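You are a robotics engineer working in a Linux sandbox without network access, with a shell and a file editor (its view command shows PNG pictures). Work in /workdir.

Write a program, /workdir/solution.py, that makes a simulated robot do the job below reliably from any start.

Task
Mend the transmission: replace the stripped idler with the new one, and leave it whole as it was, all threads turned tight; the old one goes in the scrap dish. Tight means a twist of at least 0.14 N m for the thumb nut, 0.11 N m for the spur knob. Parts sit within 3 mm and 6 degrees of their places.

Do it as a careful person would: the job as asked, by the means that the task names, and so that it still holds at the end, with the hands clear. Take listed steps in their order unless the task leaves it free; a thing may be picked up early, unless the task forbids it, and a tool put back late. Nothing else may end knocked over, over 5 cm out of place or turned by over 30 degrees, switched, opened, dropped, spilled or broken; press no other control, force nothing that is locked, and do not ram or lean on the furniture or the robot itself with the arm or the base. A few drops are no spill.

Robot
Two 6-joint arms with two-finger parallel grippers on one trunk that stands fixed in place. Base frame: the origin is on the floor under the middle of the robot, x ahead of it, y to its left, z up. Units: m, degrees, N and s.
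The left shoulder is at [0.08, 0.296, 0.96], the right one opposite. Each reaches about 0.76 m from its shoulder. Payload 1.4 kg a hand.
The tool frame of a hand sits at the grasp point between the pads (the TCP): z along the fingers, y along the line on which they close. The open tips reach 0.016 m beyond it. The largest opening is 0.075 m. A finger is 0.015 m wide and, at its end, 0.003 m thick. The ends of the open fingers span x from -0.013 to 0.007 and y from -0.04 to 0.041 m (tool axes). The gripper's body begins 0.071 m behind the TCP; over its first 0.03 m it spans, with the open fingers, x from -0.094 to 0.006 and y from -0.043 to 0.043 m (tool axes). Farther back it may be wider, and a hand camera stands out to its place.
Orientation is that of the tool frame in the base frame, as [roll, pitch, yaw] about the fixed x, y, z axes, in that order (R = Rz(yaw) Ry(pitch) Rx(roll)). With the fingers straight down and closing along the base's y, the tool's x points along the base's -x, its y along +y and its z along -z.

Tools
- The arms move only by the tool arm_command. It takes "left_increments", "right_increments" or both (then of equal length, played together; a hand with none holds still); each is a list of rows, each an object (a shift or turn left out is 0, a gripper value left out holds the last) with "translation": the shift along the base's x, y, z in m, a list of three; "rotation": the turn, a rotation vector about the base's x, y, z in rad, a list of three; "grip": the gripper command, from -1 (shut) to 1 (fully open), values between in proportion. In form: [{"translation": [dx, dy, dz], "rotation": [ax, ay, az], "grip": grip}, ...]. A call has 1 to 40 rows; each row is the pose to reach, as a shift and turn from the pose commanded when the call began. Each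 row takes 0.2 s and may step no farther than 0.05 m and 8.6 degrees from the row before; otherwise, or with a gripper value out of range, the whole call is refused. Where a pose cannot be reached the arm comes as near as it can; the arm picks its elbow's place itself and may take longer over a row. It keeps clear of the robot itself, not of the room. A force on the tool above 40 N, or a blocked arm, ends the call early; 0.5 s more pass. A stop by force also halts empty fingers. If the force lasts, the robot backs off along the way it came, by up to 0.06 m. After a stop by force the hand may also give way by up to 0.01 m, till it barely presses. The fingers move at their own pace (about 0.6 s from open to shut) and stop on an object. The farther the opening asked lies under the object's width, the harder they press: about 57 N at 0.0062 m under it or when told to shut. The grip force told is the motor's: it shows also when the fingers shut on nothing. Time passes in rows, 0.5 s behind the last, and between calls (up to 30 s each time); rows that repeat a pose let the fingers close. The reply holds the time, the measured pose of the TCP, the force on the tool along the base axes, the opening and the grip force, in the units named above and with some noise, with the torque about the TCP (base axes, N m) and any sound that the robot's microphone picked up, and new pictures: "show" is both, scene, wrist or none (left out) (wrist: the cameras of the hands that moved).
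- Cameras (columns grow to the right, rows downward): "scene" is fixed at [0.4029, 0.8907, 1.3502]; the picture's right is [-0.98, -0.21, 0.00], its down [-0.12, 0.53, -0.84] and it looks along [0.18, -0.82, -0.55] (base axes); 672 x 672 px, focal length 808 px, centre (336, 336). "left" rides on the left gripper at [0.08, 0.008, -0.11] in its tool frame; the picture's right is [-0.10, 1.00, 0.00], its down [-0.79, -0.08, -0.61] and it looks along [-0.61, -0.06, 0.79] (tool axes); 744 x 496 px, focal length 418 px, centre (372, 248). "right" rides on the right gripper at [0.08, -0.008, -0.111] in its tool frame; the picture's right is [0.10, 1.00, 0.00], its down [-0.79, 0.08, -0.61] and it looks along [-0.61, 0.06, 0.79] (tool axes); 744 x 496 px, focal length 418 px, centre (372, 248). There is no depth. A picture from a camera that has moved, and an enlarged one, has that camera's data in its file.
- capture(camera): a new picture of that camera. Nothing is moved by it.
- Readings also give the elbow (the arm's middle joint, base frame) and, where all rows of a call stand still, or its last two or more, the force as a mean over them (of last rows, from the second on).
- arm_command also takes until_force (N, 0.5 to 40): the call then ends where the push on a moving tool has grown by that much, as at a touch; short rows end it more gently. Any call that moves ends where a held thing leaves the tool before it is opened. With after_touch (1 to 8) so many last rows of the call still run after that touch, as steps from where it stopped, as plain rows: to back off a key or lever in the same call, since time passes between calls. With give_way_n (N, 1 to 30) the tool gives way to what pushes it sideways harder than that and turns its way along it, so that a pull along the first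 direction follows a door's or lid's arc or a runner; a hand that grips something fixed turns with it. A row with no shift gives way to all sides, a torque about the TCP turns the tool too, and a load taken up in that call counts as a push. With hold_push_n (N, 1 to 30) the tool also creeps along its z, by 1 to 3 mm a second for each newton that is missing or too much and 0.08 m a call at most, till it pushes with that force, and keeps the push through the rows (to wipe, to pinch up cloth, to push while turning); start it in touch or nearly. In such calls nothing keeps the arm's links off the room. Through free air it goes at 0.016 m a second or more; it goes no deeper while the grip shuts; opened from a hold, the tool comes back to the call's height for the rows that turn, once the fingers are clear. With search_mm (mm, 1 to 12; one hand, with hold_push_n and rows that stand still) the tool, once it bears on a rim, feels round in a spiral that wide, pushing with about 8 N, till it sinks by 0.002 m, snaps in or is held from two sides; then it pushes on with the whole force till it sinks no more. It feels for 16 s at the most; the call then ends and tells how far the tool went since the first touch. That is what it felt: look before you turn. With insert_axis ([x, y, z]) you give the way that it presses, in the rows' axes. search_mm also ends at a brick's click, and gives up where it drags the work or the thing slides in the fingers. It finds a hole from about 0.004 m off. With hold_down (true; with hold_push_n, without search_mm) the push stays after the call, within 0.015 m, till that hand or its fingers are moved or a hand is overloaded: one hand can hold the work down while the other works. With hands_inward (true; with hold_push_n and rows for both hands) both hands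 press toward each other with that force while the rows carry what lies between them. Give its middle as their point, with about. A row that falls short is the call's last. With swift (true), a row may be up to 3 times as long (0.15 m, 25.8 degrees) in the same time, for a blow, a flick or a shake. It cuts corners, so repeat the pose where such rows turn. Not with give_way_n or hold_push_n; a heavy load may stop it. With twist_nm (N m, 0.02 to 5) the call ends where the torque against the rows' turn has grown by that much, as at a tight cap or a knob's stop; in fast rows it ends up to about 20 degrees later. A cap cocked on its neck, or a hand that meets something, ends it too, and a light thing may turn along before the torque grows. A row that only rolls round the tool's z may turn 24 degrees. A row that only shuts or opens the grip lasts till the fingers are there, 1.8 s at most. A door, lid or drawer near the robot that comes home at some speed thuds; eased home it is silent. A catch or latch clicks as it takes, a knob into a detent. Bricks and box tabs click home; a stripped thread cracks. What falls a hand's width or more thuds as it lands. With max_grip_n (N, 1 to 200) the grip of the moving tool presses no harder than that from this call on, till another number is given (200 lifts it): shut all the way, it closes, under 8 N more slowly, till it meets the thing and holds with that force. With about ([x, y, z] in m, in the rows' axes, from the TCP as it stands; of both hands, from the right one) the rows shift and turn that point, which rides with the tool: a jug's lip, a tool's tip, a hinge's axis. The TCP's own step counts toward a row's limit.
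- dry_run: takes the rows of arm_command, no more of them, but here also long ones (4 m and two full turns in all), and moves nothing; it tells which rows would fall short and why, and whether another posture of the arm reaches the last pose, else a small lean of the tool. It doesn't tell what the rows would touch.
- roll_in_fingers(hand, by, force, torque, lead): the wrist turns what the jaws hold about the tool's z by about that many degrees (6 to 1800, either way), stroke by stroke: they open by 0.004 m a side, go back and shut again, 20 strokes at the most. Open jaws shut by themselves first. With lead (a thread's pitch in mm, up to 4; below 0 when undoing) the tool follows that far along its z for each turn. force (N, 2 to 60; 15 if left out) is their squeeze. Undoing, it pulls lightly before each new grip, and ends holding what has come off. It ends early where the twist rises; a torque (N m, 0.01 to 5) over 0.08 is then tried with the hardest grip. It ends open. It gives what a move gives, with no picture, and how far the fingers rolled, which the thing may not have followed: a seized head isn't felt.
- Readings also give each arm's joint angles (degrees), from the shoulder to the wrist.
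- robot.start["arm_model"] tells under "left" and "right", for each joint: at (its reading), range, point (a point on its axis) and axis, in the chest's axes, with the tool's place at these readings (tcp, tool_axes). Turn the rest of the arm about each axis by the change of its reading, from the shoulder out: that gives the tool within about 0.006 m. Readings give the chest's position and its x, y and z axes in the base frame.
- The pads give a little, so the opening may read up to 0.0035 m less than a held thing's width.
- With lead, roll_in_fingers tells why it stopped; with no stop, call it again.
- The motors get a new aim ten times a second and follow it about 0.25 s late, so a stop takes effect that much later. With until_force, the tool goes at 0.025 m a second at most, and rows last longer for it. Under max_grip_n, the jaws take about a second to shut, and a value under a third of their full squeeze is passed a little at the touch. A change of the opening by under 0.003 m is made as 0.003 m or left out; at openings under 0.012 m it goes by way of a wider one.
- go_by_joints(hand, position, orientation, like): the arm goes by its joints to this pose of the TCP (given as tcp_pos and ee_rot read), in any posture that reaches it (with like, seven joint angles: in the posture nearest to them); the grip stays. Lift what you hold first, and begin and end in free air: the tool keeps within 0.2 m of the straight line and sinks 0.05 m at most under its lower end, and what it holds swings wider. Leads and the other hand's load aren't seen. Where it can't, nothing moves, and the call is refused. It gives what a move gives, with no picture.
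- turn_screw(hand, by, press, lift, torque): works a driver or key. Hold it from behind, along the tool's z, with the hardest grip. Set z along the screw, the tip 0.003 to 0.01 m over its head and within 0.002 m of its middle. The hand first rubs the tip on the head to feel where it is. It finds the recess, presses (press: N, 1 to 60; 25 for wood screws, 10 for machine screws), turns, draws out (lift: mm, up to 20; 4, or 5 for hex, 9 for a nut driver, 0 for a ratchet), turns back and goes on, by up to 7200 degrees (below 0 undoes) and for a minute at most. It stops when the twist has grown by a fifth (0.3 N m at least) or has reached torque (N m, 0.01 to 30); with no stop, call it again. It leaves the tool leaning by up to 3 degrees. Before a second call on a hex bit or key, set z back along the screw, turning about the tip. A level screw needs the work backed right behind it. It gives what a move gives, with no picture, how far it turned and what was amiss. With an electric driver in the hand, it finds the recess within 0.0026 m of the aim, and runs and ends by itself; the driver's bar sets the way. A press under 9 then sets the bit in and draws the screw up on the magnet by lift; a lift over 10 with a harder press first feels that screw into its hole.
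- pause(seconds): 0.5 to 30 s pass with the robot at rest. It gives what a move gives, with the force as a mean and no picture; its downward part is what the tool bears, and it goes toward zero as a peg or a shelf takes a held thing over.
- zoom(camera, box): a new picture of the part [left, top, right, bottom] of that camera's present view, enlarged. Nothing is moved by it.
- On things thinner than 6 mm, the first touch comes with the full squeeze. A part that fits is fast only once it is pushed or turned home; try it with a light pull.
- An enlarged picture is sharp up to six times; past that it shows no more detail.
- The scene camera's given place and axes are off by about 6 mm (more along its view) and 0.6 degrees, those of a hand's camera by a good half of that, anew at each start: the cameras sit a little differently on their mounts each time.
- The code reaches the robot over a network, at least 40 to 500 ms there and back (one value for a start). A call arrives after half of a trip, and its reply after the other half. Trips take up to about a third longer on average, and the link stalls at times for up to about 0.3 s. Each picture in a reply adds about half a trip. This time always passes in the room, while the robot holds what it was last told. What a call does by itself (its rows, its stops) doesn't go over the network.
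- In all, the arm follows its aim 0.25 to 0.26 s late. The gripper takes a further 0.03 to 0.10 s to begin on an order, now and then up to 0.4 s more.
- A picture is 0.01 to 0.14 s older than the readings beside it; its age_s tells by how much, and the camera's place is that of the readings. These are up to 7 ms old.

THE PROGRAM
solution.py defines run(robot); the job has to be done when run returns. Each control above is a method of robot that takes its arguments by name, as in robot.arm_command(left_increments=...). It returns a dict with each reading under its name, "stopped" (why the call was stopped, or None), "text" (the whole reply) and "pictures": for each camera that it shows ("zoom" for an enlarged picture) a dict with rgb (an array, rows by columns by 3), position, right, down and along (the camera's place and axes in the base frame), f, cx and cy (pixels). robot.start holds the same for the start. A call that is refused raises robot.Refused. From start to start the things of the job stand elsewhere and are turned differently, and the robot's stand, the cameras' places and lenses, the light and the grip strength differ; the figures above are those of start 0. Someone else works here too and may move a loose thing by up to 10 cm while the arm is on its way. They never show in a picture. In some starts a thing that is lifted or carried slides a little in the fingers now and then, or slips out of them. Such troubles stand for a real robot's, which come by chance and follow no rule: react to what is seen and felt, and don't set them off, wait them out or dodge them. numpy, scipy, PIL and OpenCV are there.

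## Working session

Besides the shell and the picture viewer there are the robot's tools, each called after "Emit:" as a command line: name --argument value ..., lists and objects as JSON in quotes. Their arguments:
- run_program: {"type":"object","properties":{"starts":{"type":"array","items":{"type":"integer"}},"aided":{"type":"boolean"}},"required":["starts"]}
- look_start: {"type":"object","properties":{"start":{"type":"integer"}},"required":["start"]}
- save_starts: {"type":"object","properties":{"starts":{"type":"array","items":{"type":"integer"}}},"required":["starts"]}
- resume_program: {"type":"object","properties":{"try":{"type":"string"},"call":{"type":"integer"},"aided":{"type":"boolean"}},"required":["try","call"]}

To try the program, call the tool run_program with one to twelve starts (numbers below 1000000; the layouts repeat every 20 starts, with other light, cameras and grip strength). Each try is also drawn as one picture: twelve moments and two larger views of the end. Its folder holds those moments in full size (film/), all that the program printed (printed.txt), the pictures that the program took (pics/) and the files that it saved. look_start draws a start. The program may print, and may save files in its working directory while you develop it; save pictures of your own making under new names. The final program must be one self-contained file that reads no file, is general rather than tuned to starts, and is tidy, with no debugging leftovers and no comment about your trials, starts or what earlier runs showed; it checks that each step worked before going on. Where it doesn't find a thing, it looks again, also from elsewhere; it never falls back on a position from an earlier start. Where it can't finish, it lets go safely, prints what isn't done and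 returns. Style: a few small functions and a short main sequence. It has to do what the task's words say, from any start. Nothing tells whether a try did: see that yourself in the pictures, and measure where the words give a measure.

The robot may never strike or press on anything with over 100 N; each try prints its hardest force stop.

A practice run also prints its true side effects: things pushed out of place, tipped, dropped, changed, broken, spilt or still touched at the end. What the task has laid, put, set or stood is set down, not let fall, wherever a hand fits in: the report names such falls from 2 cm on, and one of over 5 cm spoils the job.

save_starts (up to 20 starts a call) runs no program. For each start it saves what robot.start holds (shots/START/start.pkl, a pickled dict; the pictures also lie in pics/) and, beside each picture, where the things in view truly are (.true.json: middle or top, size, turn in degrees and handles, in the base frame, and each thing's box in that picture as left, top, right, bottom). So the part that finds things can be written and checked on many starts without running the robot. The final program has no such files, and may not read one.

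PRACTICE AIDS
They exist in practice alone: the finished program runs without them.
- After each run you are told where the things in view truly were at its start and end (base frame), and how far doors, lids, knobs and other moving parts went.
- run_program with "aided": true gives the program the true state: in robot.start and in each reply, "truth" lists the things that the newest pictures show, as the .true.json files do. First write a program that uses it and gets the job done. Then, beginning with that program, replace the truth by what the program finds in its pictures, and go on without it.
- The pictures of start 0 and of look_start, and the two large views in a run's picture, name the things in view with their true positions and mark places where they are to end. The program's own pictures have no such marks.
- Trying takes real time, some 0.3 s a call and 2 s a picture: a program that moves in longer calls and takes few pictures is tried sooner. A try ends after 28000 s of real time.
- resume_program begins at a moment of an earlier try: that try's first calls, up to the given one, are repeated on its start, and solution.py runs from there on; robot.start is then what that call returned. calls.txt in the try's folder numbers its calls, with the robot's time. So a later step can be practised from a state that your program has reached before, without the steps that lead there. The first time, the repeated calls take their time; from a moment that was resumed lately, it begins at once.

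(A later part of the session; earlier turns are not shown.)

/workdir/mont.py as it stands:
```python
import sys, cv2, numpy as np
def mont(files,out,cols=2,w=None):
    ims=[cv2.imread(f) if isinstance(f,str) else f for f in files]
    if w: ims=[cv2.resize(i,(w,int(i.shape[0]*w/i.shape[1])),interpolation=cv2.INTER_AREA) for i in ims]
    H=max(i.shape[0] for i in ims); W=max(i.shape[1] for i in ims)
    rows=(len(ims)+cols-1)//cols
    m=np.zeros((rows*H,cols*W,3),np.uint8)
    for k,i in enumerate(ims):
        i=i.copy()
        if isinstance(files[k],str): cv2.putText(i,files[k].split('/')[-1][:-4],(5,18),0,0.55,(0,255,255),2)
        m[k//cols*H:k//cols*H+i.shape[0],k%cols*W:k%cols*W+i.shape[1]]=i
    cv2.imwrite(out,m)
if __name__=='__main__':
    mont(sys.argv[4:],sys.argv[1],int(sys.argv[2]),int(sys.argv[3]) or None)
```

```bash
cd /workdir; ls -la . dev runs; cat mk.sh; cat dev/vis.py
```

```text
.:
total 72
drwxr-xr-x  8 agent agent  4096 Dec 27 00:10 .
drwxr-xr-x 22 root  root   4096 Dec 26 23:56 ..
drwxr-xr-x  2 agent agent  4096 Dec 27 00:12 __pycache__
drwxr-xr-x  2 agent agent  4096 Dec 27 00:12 dev
-rw-r--r--  1 agent agent  2329 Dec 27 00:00 kin.py
-rwxr-xr-x  1 agent agent    91 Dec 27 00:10 mk.sh
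-rw-r--r--  1 agent agent   736 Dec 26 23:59 mont.py
drwxr-xr-x  2 agent agent  4096 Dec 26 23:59 pics
drwxr-xr-x 13 agent agent  4096 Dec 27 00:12 runs
drwxr-xr-x 22 agent agent  4096 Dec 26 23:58 shots
-rw-r--r--  1 agent agent 25081 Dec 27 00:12 solution.py
drwxr-xr-x  3 agent agent  4096 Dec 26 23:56 start0

dev:
total 96
drwxr-xr-x 2 agent agent  4096 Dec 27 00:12 .
drwxr-xr-x 8 agent agent  4096 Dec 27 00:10 ..
-rw-r--r-- 1 agent agent  8346 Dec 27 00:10 arm.py
-rw-r--r-- 1 agent agent  1976 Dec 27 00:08 armerr.py
-rw-r--r-- 1 agent agent  1685 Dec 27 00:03 ba.py
-rw-r--r-- 1 agent agent   635 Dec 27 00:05 dbg.py
-rw-r--r-- 1 agent agent   841 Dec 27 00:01 e1.py
-rw-r--r-- 1 agent agent   637 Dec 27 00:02 e2.py
-rw-r--r-- 1 agent agent   424 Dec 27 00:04 e3.py
-rw-r--r-- 1 agent agent   744 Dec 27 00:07 e4.py
-rw-r--r-- 1 agent agent  1229 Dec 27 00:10 e5.py
-rw-r--r-- 1 agent agent  2846 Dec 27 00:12 e6.py
-rw-r--r-- 1 agent agent   795 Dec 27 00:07 fing.py
-rw-r--r-- 1 agent agent  3627 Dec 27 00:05 fitmodel.py
-rw-r--r-- 1 agent agent  1909 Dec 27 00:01 lib0.py
-rw-r--r-- 1 agent agent   838 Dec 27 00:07 model.py
-rw-r--r-- 1 agent agent  1045 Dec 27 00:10 parts0.py
-rw-r--r-- 1 agent agent   309 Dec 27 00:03 pio.py
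-rw-r--r-- 1 agent agent  1924 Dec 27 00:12 trace.py
-rw-r--r-- 1 agent agent 10920 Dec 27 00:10 vis.py

runs:
total 52
drwxr-xr-x 13 agent agent 4096 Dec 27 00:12 .
drwxr-xr-x  8 agent agent 4096 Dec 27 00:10 ..
drwxr-xr-x  4 agent agent 4096 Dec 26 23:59 002_start2
drwxr-xr-x  4 agent agent 4096 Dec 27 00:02 003_start9
drwxr-xr-x  4 agent agent 4096 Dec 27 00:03 004_start3
drwxr-xr-x  4 agent agent 4096 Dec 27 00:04 005_start1
drwxr-xr-x  4 agent agent 4096 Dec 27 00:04 005_start10
drwxr-xr-x  4 agent agent 4096 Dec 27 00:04 005_start15
drwxr-xr-x  4 agent agent 4096 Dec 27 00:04 005_start17
drwxr-xr-x  4 agent agent 4096 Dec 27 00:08 006_start11
drwxr-xr-x  4 agent agent 4096 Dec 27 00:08 006_start7
drwxr-xr-x  4 agent agent 4096 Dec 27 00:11 007_start18
drwxr-xr-x  4 agent agent 4096 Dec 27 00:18 008_start18
#!/bin/sh
cd /workdir/dev; cat "$@" > ../solution.py; python3 -m py_compile ../solution.py
import cv2
import numpy as np
from scipy.spatial.transform import Rotation

MM = 1e-3
X, Y, Z = np.eye(3)


def pose(position=(0, 0, 0), rotation=np.eye(3)):
    matrix = np.eye(4)
    matrix[:3, :3], matrix[:3, 3] = rotation, position
    return matrix


def turn(vector):
    return Rotation.from_rotvec(vector).as_matrix()


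def turn_of(matrix):
    return Rotation.from_matrix(matrix[:3, :3]).as_rotvec()


def apply(matrix, points):
    return np.asarray(points) @ matrix[:3, :3].T + matrix[:3, 3]


inv, norm = np.linalg.inv, np.linalg.norm

WOOD, GREY, BLACK, RED, BLUE, WHITE, METAL, HOLE, BRASS = range(9)
# lightness, red against green, yellow against blue
COLOURS = np.array([(0, .2, .55), (0, 0, 0), (-1.2, 0, 0), (-.6, 1.6, .8), (-.8, -.7, -1.1),
                    (.3, 0, .1), (np.nan,) * 3, (-1.8, 0, 0), (-.1, .3, 1.)])


class Prism:
    """An upright convex solid, given in mm, with the colours of its top and its sides."""

    def __init__(self, outline, low, high, top, side=None, sharp=True):
        self.outline, self.low, self.high = np.array(outline) * MM, low * MM, high * MM
        self.top, self.side, self.sharp = top, top if side is None else side, sharp
        self.sides = np.roll(self.outline, -1, 0) - self.outline
        outward = self.sides[:, ::-1] * (1, -1) / norm(self.sides, axis=1)[:, None]
        self.normals = np.vstack([Z, -Z, np.c_[outward, np.zeros(len(outward))]])
        self.offsets = np.r_[self.high, -self.low, (outward * self.outline).sum(1)]

    def corners(self):
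        return np.vstack([np.c_[self.outline, np.full(len(self.outline), z)] for z in (self.low, self.high)])

    def hit(self, eye, rays):
        """How far along each ray the solid is met, and the colour there."""
        rate = rays @ self.normals.T
        reach = (self.offsets - self.normals @ eye) / np.where(rate == 0, 1e-12, rate)
        entry = np.where(rate < 0, reach, -np.inf)
        near, far = entry.max(1), np.where(rate >= 0, reach, np.inf).min(1)
        return np.where((near < far) & (near > 0), near, np.inf), np.where(entry.argmax(1) == 0, self.top, self.side)

    def edges(self, eye, spacing):
        """Points on the rims and on the upright contours, with their directions."""
        lengths = norm(self.sides, axis=1)
        ends = np.cumsum(lengths)
        along = np.linspace(0, ends[-1], max(12, int(ends[-1] / spacing)), endpoint=False) + 1e-4
        i = np.searchsorted(ends, along)
        way = self.sides[i] / lengths[i, None]
        rim = self.outline[i] + way * (along - ends[i] + lengths[i])[:, None]
        levels = (self.high, self.low) if self.high - self.low > 0.5 * MM else (self.high,)
        rows = [np.c_[rim, np.full(len(rim), z), way, np.zeros(len(rim))] for z in levels]
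        facing = self.normals[2:] @ eye > self.offsets[2:]
        heights = np.arange(self.low + spacing / 2, self.high, spacing)
        rows += [[*corner, z, *Z] for corner in self.outline[facing != np.roll(facing, 1)] for z in heights]
        return np.vstack(rows)


def block(x, y, half_x, half_y, *rest, radius=0., **more):
    steps = np.linspace(0, 90, 5) if radius else [45]
    signs = ((1, 1), (-1, 1), (-1, -1), (1, -1))
    return Prism([(x + sx * (half_x - radius) + radius * np.cos(a), y + sy * (half_y - radius) + radius * np.sin(a))
                  for k, (sx, sy) in enumerate(signs) for a in np.radians(np.add(steps, 90 * k))], *rest, **more)


def disc(x, y, radius, *rest, **more):
    angles = np.linspace(0, 2 * np.pi, 32 if radius > 5 else 16, endpoint=False)
    return Prism(np.c_[x + radius * np.cos(angles), y + radius * np.sin(angles)], *rest, **more)


def cast(solids, eye, rays, ground):
    hits = [solid.hit(eye, rays) for solid in solids]
    depth, colour = np.array([h[0] for h in hits]), np.array([h[1] for h in hits])
    first = depth.argmin(0), np.arange(len(rays))
    return depth[first], np.where(np.isfinite(depth[first]), colour[first], ground), first[0]


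class Picture:
    def __init__(self, shot):
        self.rgb, self.f = shot['rgb'], shot['f']
        self.centre = np.array([shot['cx'], shot['cy']]) - 0.5
        axes = np.c_[shot['right'], shot['down'], shot['along']]
        self.pose = pose(shot['position'], Rotation.from_matrix(axes).as_matrix())
        smooth = cv2.GaussianBlur(self.rgb.astype(np.float32), (0, 0), 0.8)
        r, g, b = np.moveaxis(smooth / (smooth.mean(2, keepdims=True) + 20), 2, 0)
        light = np.sqrt(smooth.mean(2) / np.percentile(smooth.mean(2), 70))
        self.features = np.dstack([2.5 * light, r - g, (r + g) / 2 - b]).astype(np.float32)
        self.free = np.ones(self.rgb.shape[:2], np.uint8)

    def project(self, points):
        return self.f * points[..., :2] / np.maximum(points[..., 2:], 1e-3) + self.centre

    def rays(self, pixels):
        pixels = np.asarray(pixels, float)
        return np.concatenate([(pixels - self.centre) / self.f, np.ones_like(pixels[..., :1])], -1)

    def sample(self, image, pixels):
        pixels = pixels.astype(np.float32)
        return cv2.remap(image, pixels[..., 0], pixels[..., 1], cv2.INTER_LINEAR, borderMode=cv2.BORDER_REPLICATE)

    def shows(self, pixels, margin=3):
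        inside = ((pixels > margin) & (pixels < np.array(self.free.shape[::-1]) - margin - 1)).all(-1)
        return inside & (self.sample(self.free, pixels[None])[0] > 0)

    def hide(self, points):
        hull = cv2.convexHull(np.round(self.project(points).clip(-1e4, 1e4)).astype(np.int32))
        cv2.fillConvexPoly(self.free, hull, 0)
        cv2.polylines(self.free, [hull], True, 0, int(4 + self.f / 100))

    def across(self, view, edges):
        """Where edge points appear, and the picture's direction across each."""
        at = self.project(apply(view, edges[:, :3]))
        way = self.project(apply(view, edges[:, :3] + 1e-4 * edges[:, 3:6])) - at
        return at, way[:, ::-1] * (1, -1) / (norm(way, axis=1)[:, None] + 1e-9)


def seen_edges(picture, view, solids, ground):
    """Model edges that should show: point, direction, and the change of colour across them."""
    eye = inv(view)[:3, 3]
    spacing = np.clip(5 * norm(eye) / picture.f, 0.6 * MM, 3 * MM)
    edges = np.vstack([solid.edges(eye, spacing) for solid in solids if solid.sharp])
    at, normal = picture.across(view, edges)
    keep = picture.shows(at)
    keep[keep] = cast(solids, eye, edges[keep, :3] - eye, ground)[0] > 0.997
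    edges, at, normal = edges[keep], at[keep], normal[keep]
    before, after = (cast(solids, eye, picture.rays(at + s * normal) @ view[:3, :3], ground)[1] for s in (-1, 1))
    change = COLOURS[after] - COLOURS[before]
    return np.c_[edges, change / (norm(change, axis=1)[:, None] + 1e-9)][before != after]


def edge_strength(slopes, change):
    signed = (slopes * np.nan_to_num(change)).sum(-1)
    return np.where(np.isnan(change[..., 0]), norm(slopes, axis=-1), signed)


def match(picture, view, edges, reach):
    """For each edge point the offset in pixels of the likeliest edge in the picture, and its weight."""
    at, normal = picture.across(view, edges)
    steps = np.arange(-reach - 2, reach + 3)
    line = at[:, None] + steps[:, None] * normal[:, None]
    profile = sum(picture.sample(picture.features, line + s * normal[:, None, ::-1] * (1, -1)) for s in (-1.5, 0, 1.5)) / 3
    strength = edge_strength(profile[:, 2:] - profile[:, :-2], edges[:, None, 6:])
    left, mid, right = strength[:, :-2], strength[:, 1:-1], strength[:, 2:]
    merit = np.where((mid >= left) & (mid > right), mid, 0) * np.exp(-(steps[2:-2] / reach) ** 2)
    best = np.arange(len(edges)), merit.argmax(1)
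    left, mid, right = left[best], mid[best], right[best]
    offset = steps[2:-2][best[1]] + np.clip((right - left) / (2 * (2 * mid - left - right) + 1e-9), -1, 1)
    return at, normal, offset, np.clip((mid - 0.03) / 0.08, 0, 1) * (merit[best] > 0) * picture.shows(at)


def best_shift(picture, view, edges, reach):
    """Turns the camera to the shift of the picture at which most model edges find their match."""
    at, normal = picture.across(view, edges)
    step = max(1., reach / 16)
    smooth = cv2.GaussianBlur(picture.features, (0, 0), step)
    line = np.arange(-reach, reach + 1, step)
    shifts = np.stack(np.meshgrid(line, line), -1).reshape(-1, 2)
    pick = slice(None, None, 1 + len(at) // 300)
    before, after = (picture.sample(smooth, (at + s * step * normal)[pick, None] + shifts) for s in (-1, 1))
    score = np.tanh(edge_strength(after - before, edges[pick, None, 6:]) / 0.3).mean(0)
    shift = shifts[(score - 0.03 * (norm(shifts, axis=1) / reach) ** 2).argmax()]
    old, new = picture.rays([at.mean(0), at.mean(0) + shift])
    return pose(rotation=turn(np.cross(old, new) / norm(old) / norm(new))) @ view


def fit(picture, edges_from, guess, pivot, spread, search):
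    """The pose of a model in the camera's frame, and the share of its edges that were found.

    spread is how far the guess may be off (m, rad about pivot); search is the same in pixels.
    """
    view = guess
    edges = edges_from(view)
    if len(edges) < 20:
        return guess, 0.
    view = best_shift(picture, view, edges, search)
    prior = np.diag(np.repeat(spread, 3) ** -2.)
    for reach in (10, 10, 7, 5, 4, 3, 3):
        if reach in (10, 4):
            edges = edges_from(view)
        if len(edges) < 20:
            return guess, 0.
        at, normal, offset, weight = match(picture, view, edges, reach)
        points, centre = apply(view, edges[:, :3]), apply(view, pivot)
        rate = np.c_[normal, -(normal * points[:, :2]).sum(1) / points[:, 2]] * (picture.f / points[:, 2:])
        rate = np.c_[rate, np.cross(points - centre, rate)]
        drift = np.r_[centre - apply(guess, pivot), turn_of(view @ inv(guess))]
        step = np.zeros(6)
        for scale in (reach, reach / 2, reach / 3, reach / 4):
            trust = 0.1 * weight / (1 + ((offset - rate @ step) / scale) ** 2) ** 2
            step = np.linalg.solve(rate.T * trust @ rate + prior, rate.T @ (trust * offset) - prior @ drift)
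        view = pose(centre + step[:3], turn(step[3:])) @ pose(-centre) @ view
    return view, np.mean((weight > 0.3) & (abs(offset - rate @ step) < 1.5))


# A finger's contour as its camera sees it, in mm in the tool's axes, y counted from the pad.
FINGER = np.array([(-31, 0, -18.8), (-24.5, 0, -8.5), (-19, 0, .3), (-9.5, 0, 11.6), (-5, 0, 15.8), (5, 0, 16),
                   (5, 3.1, 16), (5, 7.5, -9), (5, 13.8, -25.6), (5, 20.4, -42)]) * MM
FINGER_ROOT = np.array([(-60, 0, -60), (5, 24, -60)]) * MM


def finger_edges(width):
    rows = []
    for side in (-1, 1):
        line = (FINGER + Y * width / 2) * (1, side, 1)
        for a, b in zip(line, line[1:]):
            count = int(norm(b - a) / (0.8 * MM))
            rows += [[*(a + (b - a) * (i + .5) / count), *(side * (b - a) / norm(b - a)), 1, 0, 0] for i in range(count)]
    return np.array(rows)
```

```bash
cd /workdir; cat dev/arm.py dev/trace.py dev/parts0.py dev/e6.py
```

```text
# ---------------------------------------------------------------- the arm

GRASP = np.array([-0.5, 0, 10.5]) * MM  # the middle of the pads' ends, in the tool's axes
OPEN = 0.075


def hand_at(point, yaw, lean):
    """The tool's pose with its pads on a point, its fingers leaning forward about their closing line."""
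    axes = turn(Z * np.radians(yaw)) @ turn(Y * np.radians(180 - lean))
    return pose(point - axes @ GRASP, axes)


def shifted(matrix, by):
    return pose(by) @ matrix


def turned(matrix, about, degrees):
    return pose(about, turn(Z * np.radians(degrees))) @ pose(-about) @ matrix


def gap(start, end):
    return np.r_[end[:3, 3] - start[:3, 3], turn_of(end @ inv(start))]


def moved(matrix, by):
    return pose(matrix[:3, 3] + by[:3], turn(by[3:]) @ matrix[:3, :3])


class Arm:
    """One arm, with what its camera has shown of the joints' errors. Poses are true ones, not readings."""

    def __init__(self, robot, side):
        self.robot, self.side = robot, side
        model, chest = robot.start['arm_model'][side], np.array(robot.start['chest position'])
        self.joints = [i for i, axis in enumerate(model['axis']) if any(axis)]
        self.rest, self.limits = (np.radians(model[key])[self.joints] for key in ('at', 'range'))
        self.points, self.axes = np.array(model['point'])[self.joints] + chest, np.array(model['axis'])[self.joints]
        self.rest_pose = pose(model['tcp'] + chest, Rotation.from_matrix(np.transpose(model['tool_axes'])).as_matrix())
        self.errors, self.box = np.zeros(6), None
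        self.doubt = np.diag(np.r_[np.full(6, 0.03), 0.05, 0.05, 0.02, 0.1] ** 2)
        self.mount = np.eye(4)
        self.held = None
        self.note(robot.start)
        self.command = self.read
        self.lens = inv(self.read) @ Picture(robot.start['pictures'][side]).pose

    def note(self, reply):
        self.reply = reply
        read = {key[len(self.side) + 1:]: value for key, value in reply.items() if key.startswith(self.side)}
        self.read = pose(read['tcp_pos'], Rotation.from_euler('xyz', read['ee_rot'], degrees=True).as_matrix())
        self.angles = np.radians(read['joint angles'])[self.joints]
        self.width, self.squeeze = read['grip_width'], read['grasp_force']
        self.force, self.torque = np.array(read['wrist_force']), np.array(read['ft_torque'])

    def forward(self, angles):
        """The tool's pose at these joint angles, and how it moves with each."""
        chain, points, axes = np.eye(4), [], []
        for point, axis, angle in zip(self.points, self.axes, angles - self.rest):
            points.append(apply(chain, point))
            axes.append(chain[:3, :3] @ axis)
            chain = chain @ pose(point, turn(axis * angle)) @ pose(-point)
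        tool = chain @ self.rest_pose
        return tool, np.c_[np.cross(axes, tool[:3, 3] - points), axes].T

    def solve(self, target):
        """Joint angles for a pose, and whether they reach it with a bent elbow and room at each joint."""
        angles, scale = self.angles.copy(), np.repeat([1, 0.2], 3)
        for _ in range(30):
            tool, rate = self.forward(angles)
            miss, rate = gap(tool, target) * scale, rate * scale[:, None]
            if norm(miss) < 1e-5:
                break
            step = np.linalg.solve(rate.T @ rate + 1e-4 * np.eye(6), rate.T @ miss)
            angles = np.clip(angles + step / max(1, 2 * abs(step).max()), *self.limits.T)
        room = np.minimum(angles - self.limits[:, 0], self.limits[:, 1] - angles)
        return angles, norm(miss) < 1e-3 and room.min() > np.radians(8) and angles[2] > np.radians(42)

    @property
    def tool(self):
        return self.forward(self.angles + self.errors)[0] @ inv(self.forward(self.angles)[0]) @ self.read

    def order(self, target):
        """The pose to command so that the tool truly gets to the target."""
        angles = self.solve(target)[0]
        return self.forward(angles - self.errors)[0] @ inv(self.forward(angles)[0]) @ target

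    def play(self, steps, speed=1., **options):
        """Runs through steps, each a pose to command or an opening of the jaws."""
        rows, last = [], self.command
        for step in steps:
            if np.ndim(step):
                way = gap(last, step)
                count = int(max(norm(way[:3]) / 0.04, norm(way[3:]) / 0.145) / speed) + 1
                rows += [(moved(last, way * (i + 1) / count), {}) for i in range(count)]
                last = step
            else:
                rows.append((last, {'grip': 2 * step / OPEN - 1}))
        for first in range(0, len(rows), 40):
            batch = [(gap(self.command, at), more) for at, more in rows[first:first + 40]]
            increments = [{'translation': way[:3].tolist(), 'rotation': way[3:].tolist(), **more} for way, more in batch]
            self.note(self.robot.arm_command(**{self.side + '_increments': increments}, **options))
            self.command = self.read if self.reply['stopped'] else moved(self.command, batch[-1][0])
            if self.reply['stopped']:
                break

    def go(self, *steps, **options):
        self.play([self.order(step) if np.ndim(step) else step for step in steps], **options)

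    def settle(self, target, within=MM, tries=6):
        """Nudges the command until the pads are at their place despite sag and friction."""
        for _ in range(tries):
            miss = apply(target, GRASP) - apply(self.tool, GRASP)
            if norm(miss) < within:
                break
            self.play([shifted(self.command, 0.8 * miss)])

    def look(self, around=None, radius=None):
        """A picture from the hand's camera, enlarged around a point if one is given, with the fingers masked."""
        shot = self.robot.capture(camera=self.side) if around is None else self.zoom(around, radius)
        picture = Picture(next(iter(shot['pictures'].values())))
        picture.pose = self.tool @ self.lens
        for side in (-1, 1):
            picture.hide(apply(inv(self.lens), (np.vstack([FINGER, FINGER_ROOT]) + Y * self.width / 2) * (1, side, 1)))
        return picture

    def zoom(self, around, radius):
        whole = Picture(self.robot.start['pictures'][self.side])
        point, size = apply(inv(self.tool @ self.lens), around), np.array(whole.free.shape[::-1])
        half = size * np.clip(whole.f * radius / point[2] / size[1], 1 / 12, 1 / 2)
        middle = np.clip(whole.project(point), half, size - half)
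        return self.robot.zoom(camera=self.side, box=np.round(np.r_[middle - half, middle + half]).astype(int).tolist())

    def find_fingers(self):
        """Learns from the open fingers where the camera truly sits on the hand."""
        picture = self.look(apply(self.tool, GRASP), 0.04)
        picture.free[:] = 1
        view, share = fit(picture, lambda view: finger_edges(self.width), inv(self.lens), GRASP, (4 * MM, 0.001), 50)
        if share > 0.7:
            self.lens = inv(view)
        return share > 0.7

    def learn(self, view):
        """Updates the joints' errors and the gearbox's pose from its pose in the camera's frame."""
        tool = self.tool
        miss = gap(tool, self.box @ inv(self.lens @ view))
        rate = np.zeros((6, 10))
        rate[:, :6] = self.forward(self.angles + self.errors)[1]
        rate[:3, 6:9], rate[:, 9] = -np.eye(3), -np.r_[np.cross(Z, (tool - self.box)[:3, 3]), Z]
        doubt = self.doubt + np.diag(np.r_[np.full(6, 0.003), np.zeros(4)] ** 2)
        gain = doubt @ rate.T @ inv(rate @ doubt @ rate.T + np.diag(np.repeat([0.2 * MM, 0.002], 3) ** 2))
        step, self.doubt = gain @ miss, doubt - gain @ rate @ doubt
        self.errors, self.box = self.errors + step[:6], moved(self.box, np.r_[step[6:9], Z * step[9]])

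    def sight(self, solids, rough=False):
        """Looks at the gearbox and learns from it where the hand truly is."""
        picture = self.look()
        guess = inv(picture.pose) @ self.box
        view, share = fit(picture, lambda view: seen_edges(picture, view, solids, WOOD), guess, 0.04 * Z,
                          (0.02, 0.06) if rough else (3 * MM, 0.015), 80 if rough else 16)
        trace('sight', picture=picture, guess=guess, view=view, share=share, solids=solids)
        if share > 0.6:
            self.learn(view)
        return share > 0.6

# ---- development aids
import pickle
np.set_printoptions(precision=1,suppress=True,linewidth=200)
TR=[]; NCALL=[0]
def trace(kind,**k):
    if 'picture' in k:
        p=k.pop('picture'); k['png']=cv2.imencode('.png',p.rgb[...,::-1])[1]; k['free']=cv2.imencode('.png',p.free)[1]; k['cam']=(p.f,p.centre,p.pose)
    if 'solids' in k: k['solids']=[dict(s.__dict__) for s in k['solids']]
    k['kind']=kind;k['call']=NCALL[0];TR.append(k)
    if 'view' in k and 'guess' in k:
        c=k.get('pivot',0.04*Z)
        R=k['cam'][2][:3,:3]
        print(f"[{NCALL[0]}] #{len(TR)-1} {kind} share {k['share']:.2f} d",R@(apply(k['view'],c)-apply(k['guess'],c))*1e3,np.degrees(R@turn_of(k['view']@inv(k['guess']))))
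class Spy:
    def __init__(s,r): s.r=r; s.start=r.start; s.Refused=r.Refused; s.log=[]
    def __getattr__(s,n):
        f=getattr(s.r,n)
        def g(**k):
            o=f(**k); NCALL[0]+=1
            s.log.append((NCALL[0],n,k,{a:b for a,b in o.items() if a not in('pictures',)}))
            if o.get('stopped'): print(f'[{NCALL[0]}] STOPPED',o['stopped'])
            for l in o['text'].split('\n'):
                if n not in ('zoom','capture') and not l.startswith(('t:','left','right','chest')): print(f'[{NCALL[0]}] text:',l[:300])
            return o
        return g
def say(A,tag,ref=None):
    g=apply(A.tool,GRASP); c=gap(A.command,A.read)
    rel=apply(inv(A.box),g) if ref is None else g-ref
    print(f'[{NCALL[0]}] {tag} t{A.reply["t"]:.0f} pads',rel*1e3,'lag',c[:3]*1e3,np.degrees(c[3:]),'F',A.force,'T',A.torque*100,f'w {A.width*1e3:.1f} sq {A.squeeze}')
def truth(A,*names):
    print('   truth',[(t['name'][-6:],t['centre'],t['yaw'],t['tilt']) for t in A.reply.get('truth',[]) if 'centre' in t and any(n in t['name'] for n in names)])
def dev(main):
    def run(robot):
        s=Spy(robot)
        try: main(s)
        finally: pickle.dump((TR,s.log),open('trace.pkl','wb'))
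    return run

SIGNS = ((1, 1), (-1, 1), (-1, -1), (1, -1))
PLATE = [block(0, -2, 45.7, 103.7, 0, 7.5, GREY, WOOD), block(0, -5, 39.5, 26.6, 9, 15.8, RED),
        *(disc(35 * a, 93 * b - 2, 1.5, 10.7, 10.8, HOLE) for a, b in SIGNS)]
CLOSED = PLATE+[block(0, -5, 27.2, 52.7, 9.3, 45.1, BLACK, radius=6.5), block(0, 0, 9.7, 79.6, 9.3, 46, BLACK)]
NUTS=[[disc(0,70*a,9.73,50.3,61,METAL),disc(0,70*a,3.07,61,61.02,HOLE)] for a in (1,-1)]
SPUR=[disc(0,30,23,49,55,BLUE,sharp=False),disc(0,30,9,55,63,BLUE)]
KNOB=[disc(0,30,11.56,64.2,75.4,RED)]
WHOLE=CLOSED+NUTS[0]+NUTS[1]+SPUR+KNOB
def begin(robot):
    T={t['name']:t for t in robot.start['truth']}
    c=np.array(T['transmission cover']['centre']); c[2]=0.74
    B=Arm(robot,'right'); B.go(hand_at(np.array([0.27,-0.28,0.98]),0,0))
    A=Arm(robot,'left'); A.box=pose(c)
    A.go(hand_at(c+[-0.04,0,0.17],0,10))
    print('fingers',A.find_fingers(),A.lens[:3,3]*1e3)
    A.go(hand_at(c+[-0.05,0,0.11],-20,20)); A.sight(WHOLE,True)
    A.go(hand_at(c+[0,0.03,0.11],-70,25)); A.sight(WHOLE,True)
    return A,B
def arc(c,a,b,lean=20,step=8.2):
    return [hand_at(c,y,lean) for y in np.linspace(a,b,int(abs(a-b)/step)+2)[1:]]
def scene_zoom(robot,P,r):
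    p=robot.start['pictures']['scene']
    d=P-p['position'];z=d@p['along'];u=p['cx']+p['f']*(d@p['right'])/z;v=p['cy']+p['f']*(d@p['down'])/z;h=p['f']*r/z
    robot.zoom(camera='scene',box=[int(u-h),int(v-h),int(u-h)+int(2*h),int(v-h)+int(2*h)])
def unscrew(A,c,w,solids,name,y0=-90,y1=30):
    A.go(hand_at(c+0.03*Z,y0,20),w); A.sight(solids); A.go(hand_at(c,y0,20)); A.settle(hand_at(c,y0,20)); A.sight(solids); A.settle(hand_at(c,y0,20))
    A.look(c,0.025)
    for k in range(45):
        A.go(0.,*arc(c,y0,y1),hand_at(c+0.012*Z,y1,20),max_grip_n=30 if k else 60); say(A,f'{name} {k}',c)
        if k%3==0: truth(A,name)
        if (apply(A.tool,GRASP)-c)[2]>0.006: break
        c=c+Z*(y1-y0)/360*MM
        A.go(hand_at(c,y1,20),hand_at(c,y1,20),w,*arc(c,y1,y0))
        A.settle(hand_at(c,y0,20),1.5*MM,2)
    A.go(hand_at(c+0.03*Z,y1,20),show='wrist');truth(A,name)
def put(A,c,yaw,lean=20):
    A.go(hand_at(np.r_[apply(A.tool,GRASP)[:2],0.86],yaw,lean),hand_at(np.r_[c[:2],0.86],yaw,lean),hand_at(c+0.03*Z,yaw,lean))
    A.look(apply(A.tool,GRASP),0.025)
    A.go(hand_at(c+0.004*Z,yaw,lean)); A.settle(hand_at(c+0.004*Z,yaw,lean))
    A.go(hand_at(c-0.005*Z,yaw,lean),speed=0.1); say(A,'put',c)
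    A.go(min(OPEN,A.width+0.014),hand_at(c+0.03*Z,yaw,lean)); A.look(c,0.03); A.look()
    A.go(hand_at(np.r_[c[:2],0.86],yaw,lean))
@dev
def run(robot):
    A,B=begin(robot)
    P=lambda *v: apply(A.box,np.array(v)*MM)
    unscrew(A,P(0,30,71),0.035,WHOLE,'knob'); put(A,P(-100,0,8),0)
    S=CLOSED+NUTS[0]+NUTS[1]
    c=P(0,30,63)
    A.go(hand_at(c+0.04*Z,-45,20),0.034); A.sight(S+SPUR); A.look(c,0.03); scene_zoom(robot,c,0.06); A.go(hand_at(c,-45,20)); A.settle(hand_at(c,-45,20)); A.look(c,0.03)
    A.go(0.,max_grip_n=30); say(A,'spur'); A.go(hand_at(c+0.04*Z,-45,20),speed=0.2,show='wrist'); say(A,'spur up'); truth(A,'spur gear'); A.look(c,0.03)
    put(A,P(-100,50,14),0)
    unscrew(A,P(0,70,56),0.031,S,'nut'); put(A,P(-100,100,10),0)
    unscrew(A,P(0,-70,56),0.031,CLOSED+NUTS[1],'nut'); put(A,P(-100,140,10),0)
    c=P(0,0,38)
    A.go(hand_at(c+0.07*Z,-90,20),OPEN); A.sight(CLOSED);scene_zoom(robot,c,0.1); A.go(hand_at(c,-90,20)); A.settle(hand_at(c,-90,20)); A.sight(CLOSED); A.settle(hand_at(c,-90,20))
    A.go(0.,max_grip_n=40); say(A,'cover')
    for h in (0.02,0.04,0.065): A.go(hand_at(c+h*Z,-90,20),speed=0.2,show='wrist'); say(A,'cover up'); truth(A,'cover')
    put(A,P(20,210,13),-90)
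    for off,yaw,lean in (((-60,0,120),0,0),((0,0,80),-60,20),((0,0,80),-90,20),((-20,0,70),0,20)):
        A.go(hand_at(P(*off),yaw,lean),OPEN); A.look(); A.look(P(0,10,30),0.04); truth(A,'')
    A.go(hand_at(P(-200,150,200),0,0)); scene_zoom(robot,c,0.1); scene_zoom(robot,c,0.05)
```

```bash
cd /workdir; cat runs/008_start18/printed.txt | cut -c1-230 | sed -n 1,400p | grep -v "^   truth" | sed -n '1,14p;60,140p'; ls runs/008_start18 runs/008_start18/pics | head -150 | tr '\n' ' '
```

```text
fingers True [  80.9    5.2 -115.2]
[5] #0 sight share 0.96 d [-0.1 -0.3 -4.4] [ 0.4  1.5 -0.7]
[7] #1 sight share 0.97 d [-1.   1.2  0.9] [ 0.2 -0.1  0.3]
[9] #2 sight share 0.93 d [-1.  -0.9 -0.8] [ 0.2 -0.  -0.2]
[13] #3 sight share 0.90 d [ 0.  -0.1 -0. ] [-0.  -0.1  0.1]
[16] knob 0 t24 pads [-0.1  4.7  0.2] lag [  0.    4.6 -11.8] [0.2 0.3 0.7] F [-6.1  3.  -6.5] T [-21. -36. -10.] w 22.8 sq 54.4
[20] knob 1 t36 pads [0.6 5.2 0.6] lag [  0.7   5.  -11.4] [0.4 0.  0.4] F [ 3.6 -0.6 -7.9] T [ -3. -11.   0.] w 23.2 sq 26.3
[23] knob 2 t47 pads [0.7 4.9 0.8] lag [  0.7   4.7 -11.3] [ 0.5 -0.1  0.6] F [-2.8  2.8 -9.6] T [ -5. -17.  -3.] w 23.2 sq 26.8
[26] knob 3 t58 pads [0.4 5.2 0.6] lag [  0.4   5.  -11.4] [ 0.3 -0.2  0.5] F [-1.1  3.3 -8.2] T [-3. 11. -7.] w 23.2 sq 26.6
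[28] knob 4 t68 pads [1.3 5.7 1.8] lag [  1.3   5.5 -10.3] [ 0.4 -0.5  0.7] F [  1.9   1.6 -10.5] T [-2. 10. -4.] w 22.8 sq 26.3
[30] knob 5 t77 pads [0.9 5.1 1.4] lag [  0.9   4.9 -10.7] [ 0.5 -0.3  0.6] F [-2.8  2.5 -9.2] T [-14. -16.  -9.] w 22.8 sq 27.3
[33] knob 6 t88 pads [1.1 4.9 0.6] lag [  1.1   4.7 -11.4] [ 0.5 -0.1  0.6] F [ 4.7 -0.2 -6.5] T [-2. -4. -5.] w 22.8 sq 27.0
[36] knob 7 t100 pads [0.5 5.4 1.2] lag [  0.5   5.2 -10.8] [ 0.4 -0.3  0.4] F [-0.2  1.7 -9.4] T [ 1.  4. -9.] w 22.8 sq 26.3
[39] knob 8 t110 pads [1.  5.3 1. ] lag [  0.9   5.1 -11.2] [ 0.5 -0.7  0.5] F [-0.7  3.1 -9.4] T [  4.   9. -10.] w 22.4 sq 27.0
[180] nut 7 t547 pads [1.2 4.2 1.8] lag [  1.2   4.1 -10.3] [ 0.3 -0.5  0.1] F [ 3.  -1.3 -7. ] T [ 1. -4. -7.] w 19.0 sq 26.9
[182] nut 8 t556 pads [1.2 4.4 1.5] lag [  1.2   4.3 -10.6] [ 0.2 -0.4  0. ] F [-0.7  1.  -8.6] T [ 8. 11. -4.] w 19.0 sq 27.1
[185] nut 9 t567 pads [0.5 4.  1.1] lag [  0.5   3.9 -11. ] [ 0.  -0.5  0.1] F [-1.5  3.6 -8.5] T [ 9. 19. -1.] w 19.0 sq 26.9
[187] nut 10 t577 pads [1.1 4.5 1.4] lag [  1.1   4.4 -10.7] [ 0.3 -0.5  0.2] F [-2.1  2.  -8. ] T [ 4. 12. -5.] w 19.0 sq 26.6
[189] nut 11 t587 pads [1.  4.7 1.4] lag [  1.    4.5 -10.7] [ 0.3 -0.4  0.5] F [-0.4  1.6 -7.1] T [ 3.  6. -7.] w 19.0 sq 26.3
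[191] nut 12 t596 pads [1.8 4.9 1.2] lag [  1.7   4.7 -10.9] [ 0.3 -0.8  0.2] F [ 0.1  3.1 -9. ] T [ 9. 14. -4.] w 19.0 sq 31.9
[193] nut 13 t606 pads [1.5 4.8 1.2] lag [  1.5   4.6 -10.9] [ 0.5 -0.2  0.4] F [-4.5  4.3 -6.9] T [-15. -18.  -8.] w 19.0 sq 32.0
[195] nut 14 t616 pads [1.  4.8 1.3] lag [  1.    4.7 -10.8] [ 0.2 -0.6  0.1] F [ 5.4 -0.5 -8.9] T [ 5.  5. -9.] w 19.0 sq 26.9
[197] nut 15 t626 pads [1.3 4.6 1.4] lag [  1.3   4.4 -10.7] [ 0.4 -0.5  0.4] F [-0.7  3.  -7.6] T [ 2.  3. -7.] w 19.0 sq 27.2
[199] nut 16 t636 pads [1.4 4.4 1.8] lag [  1.4   4.2 -10.4] [ 0.3 -0.6  0.3] F [ 3.7 -0.6 -7.4] T [10.  8. -1.] w 19.0 sq 27.3
[201] nut 17 t645 pads [-1.7  3.6  5.6] lag [-1.6  3.5 -6.3] [0.5 0.6 0. ] F [-0.9  0.6 -2.4] T [ 1. -8. -3.] w 19.0 sq 27.0
[204] nut 18 t657 pads [-0.3  3.9  0.1] lag [ -0.3   3.8 -11.9] [ 0.4 -0.  -0.4] F [-1.6  3.  -8.6] T [ -8.  -1. -20.] w 5.3 sq 31.1
[206] nut 19 t667 pads [ 0.1  4.5 -0.4] lag [  0.1   4.4 -12.5] [ 0.3 -0.3 -0.4] F [-1.8  3.3 -7.6] T [  5.  17. -12.] w 5.3 sq 32.7
[208] nut 20 t678 pads [-0.1  4.3 -0. ] lag [ -0.1   4.2 -12.1] [ 0.5 -0.2 -0.7] F [ 0.6  2.1 -8.5] T [  9.  10. -12.] w 5.3 sq 32.9
[212] nut 21 t690 pads [-3.3  1.1  5.2] lag [-3.2  1.1 -6.7] [-0.1  0.5 -0.1] F [-0.8  0.6 -3. ] T [-3. -4. -1.] w 0.0 sq 3.7
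[214] nut 22 t701 pads [-2.1  2.2  5.8] lag [-2.   2.2 -6.2] [ 0.1  0.5 -0.3] F [-2.8  2.4 -2.4] T [ 1. -9.  3.] w 0.0 sq 9.8
[216] nut 23 t711 pads [-1.6  1.4  8.7] lag [-1.5  1.4 -3.2] [-0.1  0.5  0. ] F [-0.3  0.4 -1.2] T [-3. -1. -7.] w 0.0 sq 10.2
[222] put t721 pads [ 1.   0.8 -3. ] lag [1.  0.7 2. ] [ 0.2 -0.1  0.1] F [-0.4  0.7  5.3] T [-3.  0. -1.] w 0.0 sq 10.4
[228] #9 sight share 0.95 d [ 0.1 -0.3 -0.6] [-0.   0.6 -0. ]
[232] #10 sight share 0.94 d [ 0.4 -0.3  0.3] [ 0.3  0.4 -0.1]
[239] cover t744 pads [ 0.3 -2.9 36.4] lag [-0.3  1.1 -1.4] [ 0.1 -0.1  0.1] F [ 0.4  0.5 -0.1] T [-3. -6.  1.] w 54.7 sq 32.2
[240] cover up t746 pads [-0.9 -2.1 49.2] lag [-0.2  0.3 -6.4] [-0.1 -0.2  0. ] F [-0.5  0.6 -0.9] T [ 1. -3. 11.] w 54.7 sq 32.2
[241] cover up t747 pads [-3.8 -1.4 68.6] lag [-3.   1.  -6.8] [ 0.   0.5 -0. ] F [ 0.7 -0.2 -2. ] T [ 1. -1.  4.] w 54.7 sq 32.2
[242] cover up t749 pads [-4.  -1.3 93.7] lag [-3.2  1.1 -6.7] [ 0.1  0.6 -0.1] F [ 1.4 -1.2 -2. ] T [ 1. -2. -3.] w 54.7 sq 32.3
[248] put t758 pads [ 1.   0.2 -1.2] lag [1.  0.1 3.8] [ 0.1 -0.2 -0.1] F [1.6 0.6 3.2] T [16. -7.  2.] w 54.7 sq 32.3
runs/008_start18: calls.txt film film.png pics printed.txt solution.py trace.pkl  runs/008_start18/pics: 000_left.json 000_left.png 000_right.json 000_right.png 000_scene.json 000_scene.png 003_zoom.json 003_zoom.png 006_left.json 006_left.png 008_left.json 008_left.png 011_left.json 011_left.png 015_left.json 015_left.png 018_zoom.json 018_zoom.png 089_left.json 089_left.png 091_zoom.json 091_zoom.png 097_zoom.json 097_zoom.png 098_left.json 098_left.png 101_left.json 101_left.png 102_zoom.json 102_zoom.png 103_zoom.json 103_zoom.png 108_zoom.json 108_zoom.png 110_left.json 110_left.png 111_zoom.json 111_zoom.png 113_zoom.json 113_zoom.png 118_zoom.json 118_zoom.png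 119_left.json 119_left.png 122_left.json 122_left.png 127_left.json 127_left.png 129_zoom.json 129_zoom.png 183_left.json 183_left.png 186_zoom.json 186_zoom.png 191_zoom.json 191_zoom.png 192_left.json 192_left.png 195_left.json 195_left.png 199_left.json 199_left.png 200_zoom.json 200_zoom.png 264_left.json 264_left.png 266_zoom.json 266_zoom.png 271_zoom.json 271_zoom.png 272_left.json 272_left.png 275_left.json 275_left.png 276_zoom.json 276_zoom.png 280_left.json 280_left.png 288_left.json 288_left.png 289_left.json 289_left.png 290_left.json 290_left.png 292_zoom.json 292_zoom.png 298_zoom.json 298_zoom.png 299_left.json 299_left.png 302_left.json 302_left.png 303_zoom.json 303_zoom.png 305_left.json 305_left.png 306_zoom.json 306_zoom.png 309_left.json 309_left.png 310_zoom.json 310_zoom.png 312_left.json 312_left.png 313_zoom.json 313_zoom.png 315_zoom.json 315_zoom.png 316_zoom.json 316_zoom.png 
```

```bash
cd /workdir; cd runs/008_start18/pics; python3 /workdir/mont.py /tmp/m1.png 2 744 $(ls 30[2-9]*.png | head -6); python3 /workdir/mont.py /tmp/m2.png 2 744 $(ls 31[0-9]*.png | head -6)
```

```text
(no output)
```

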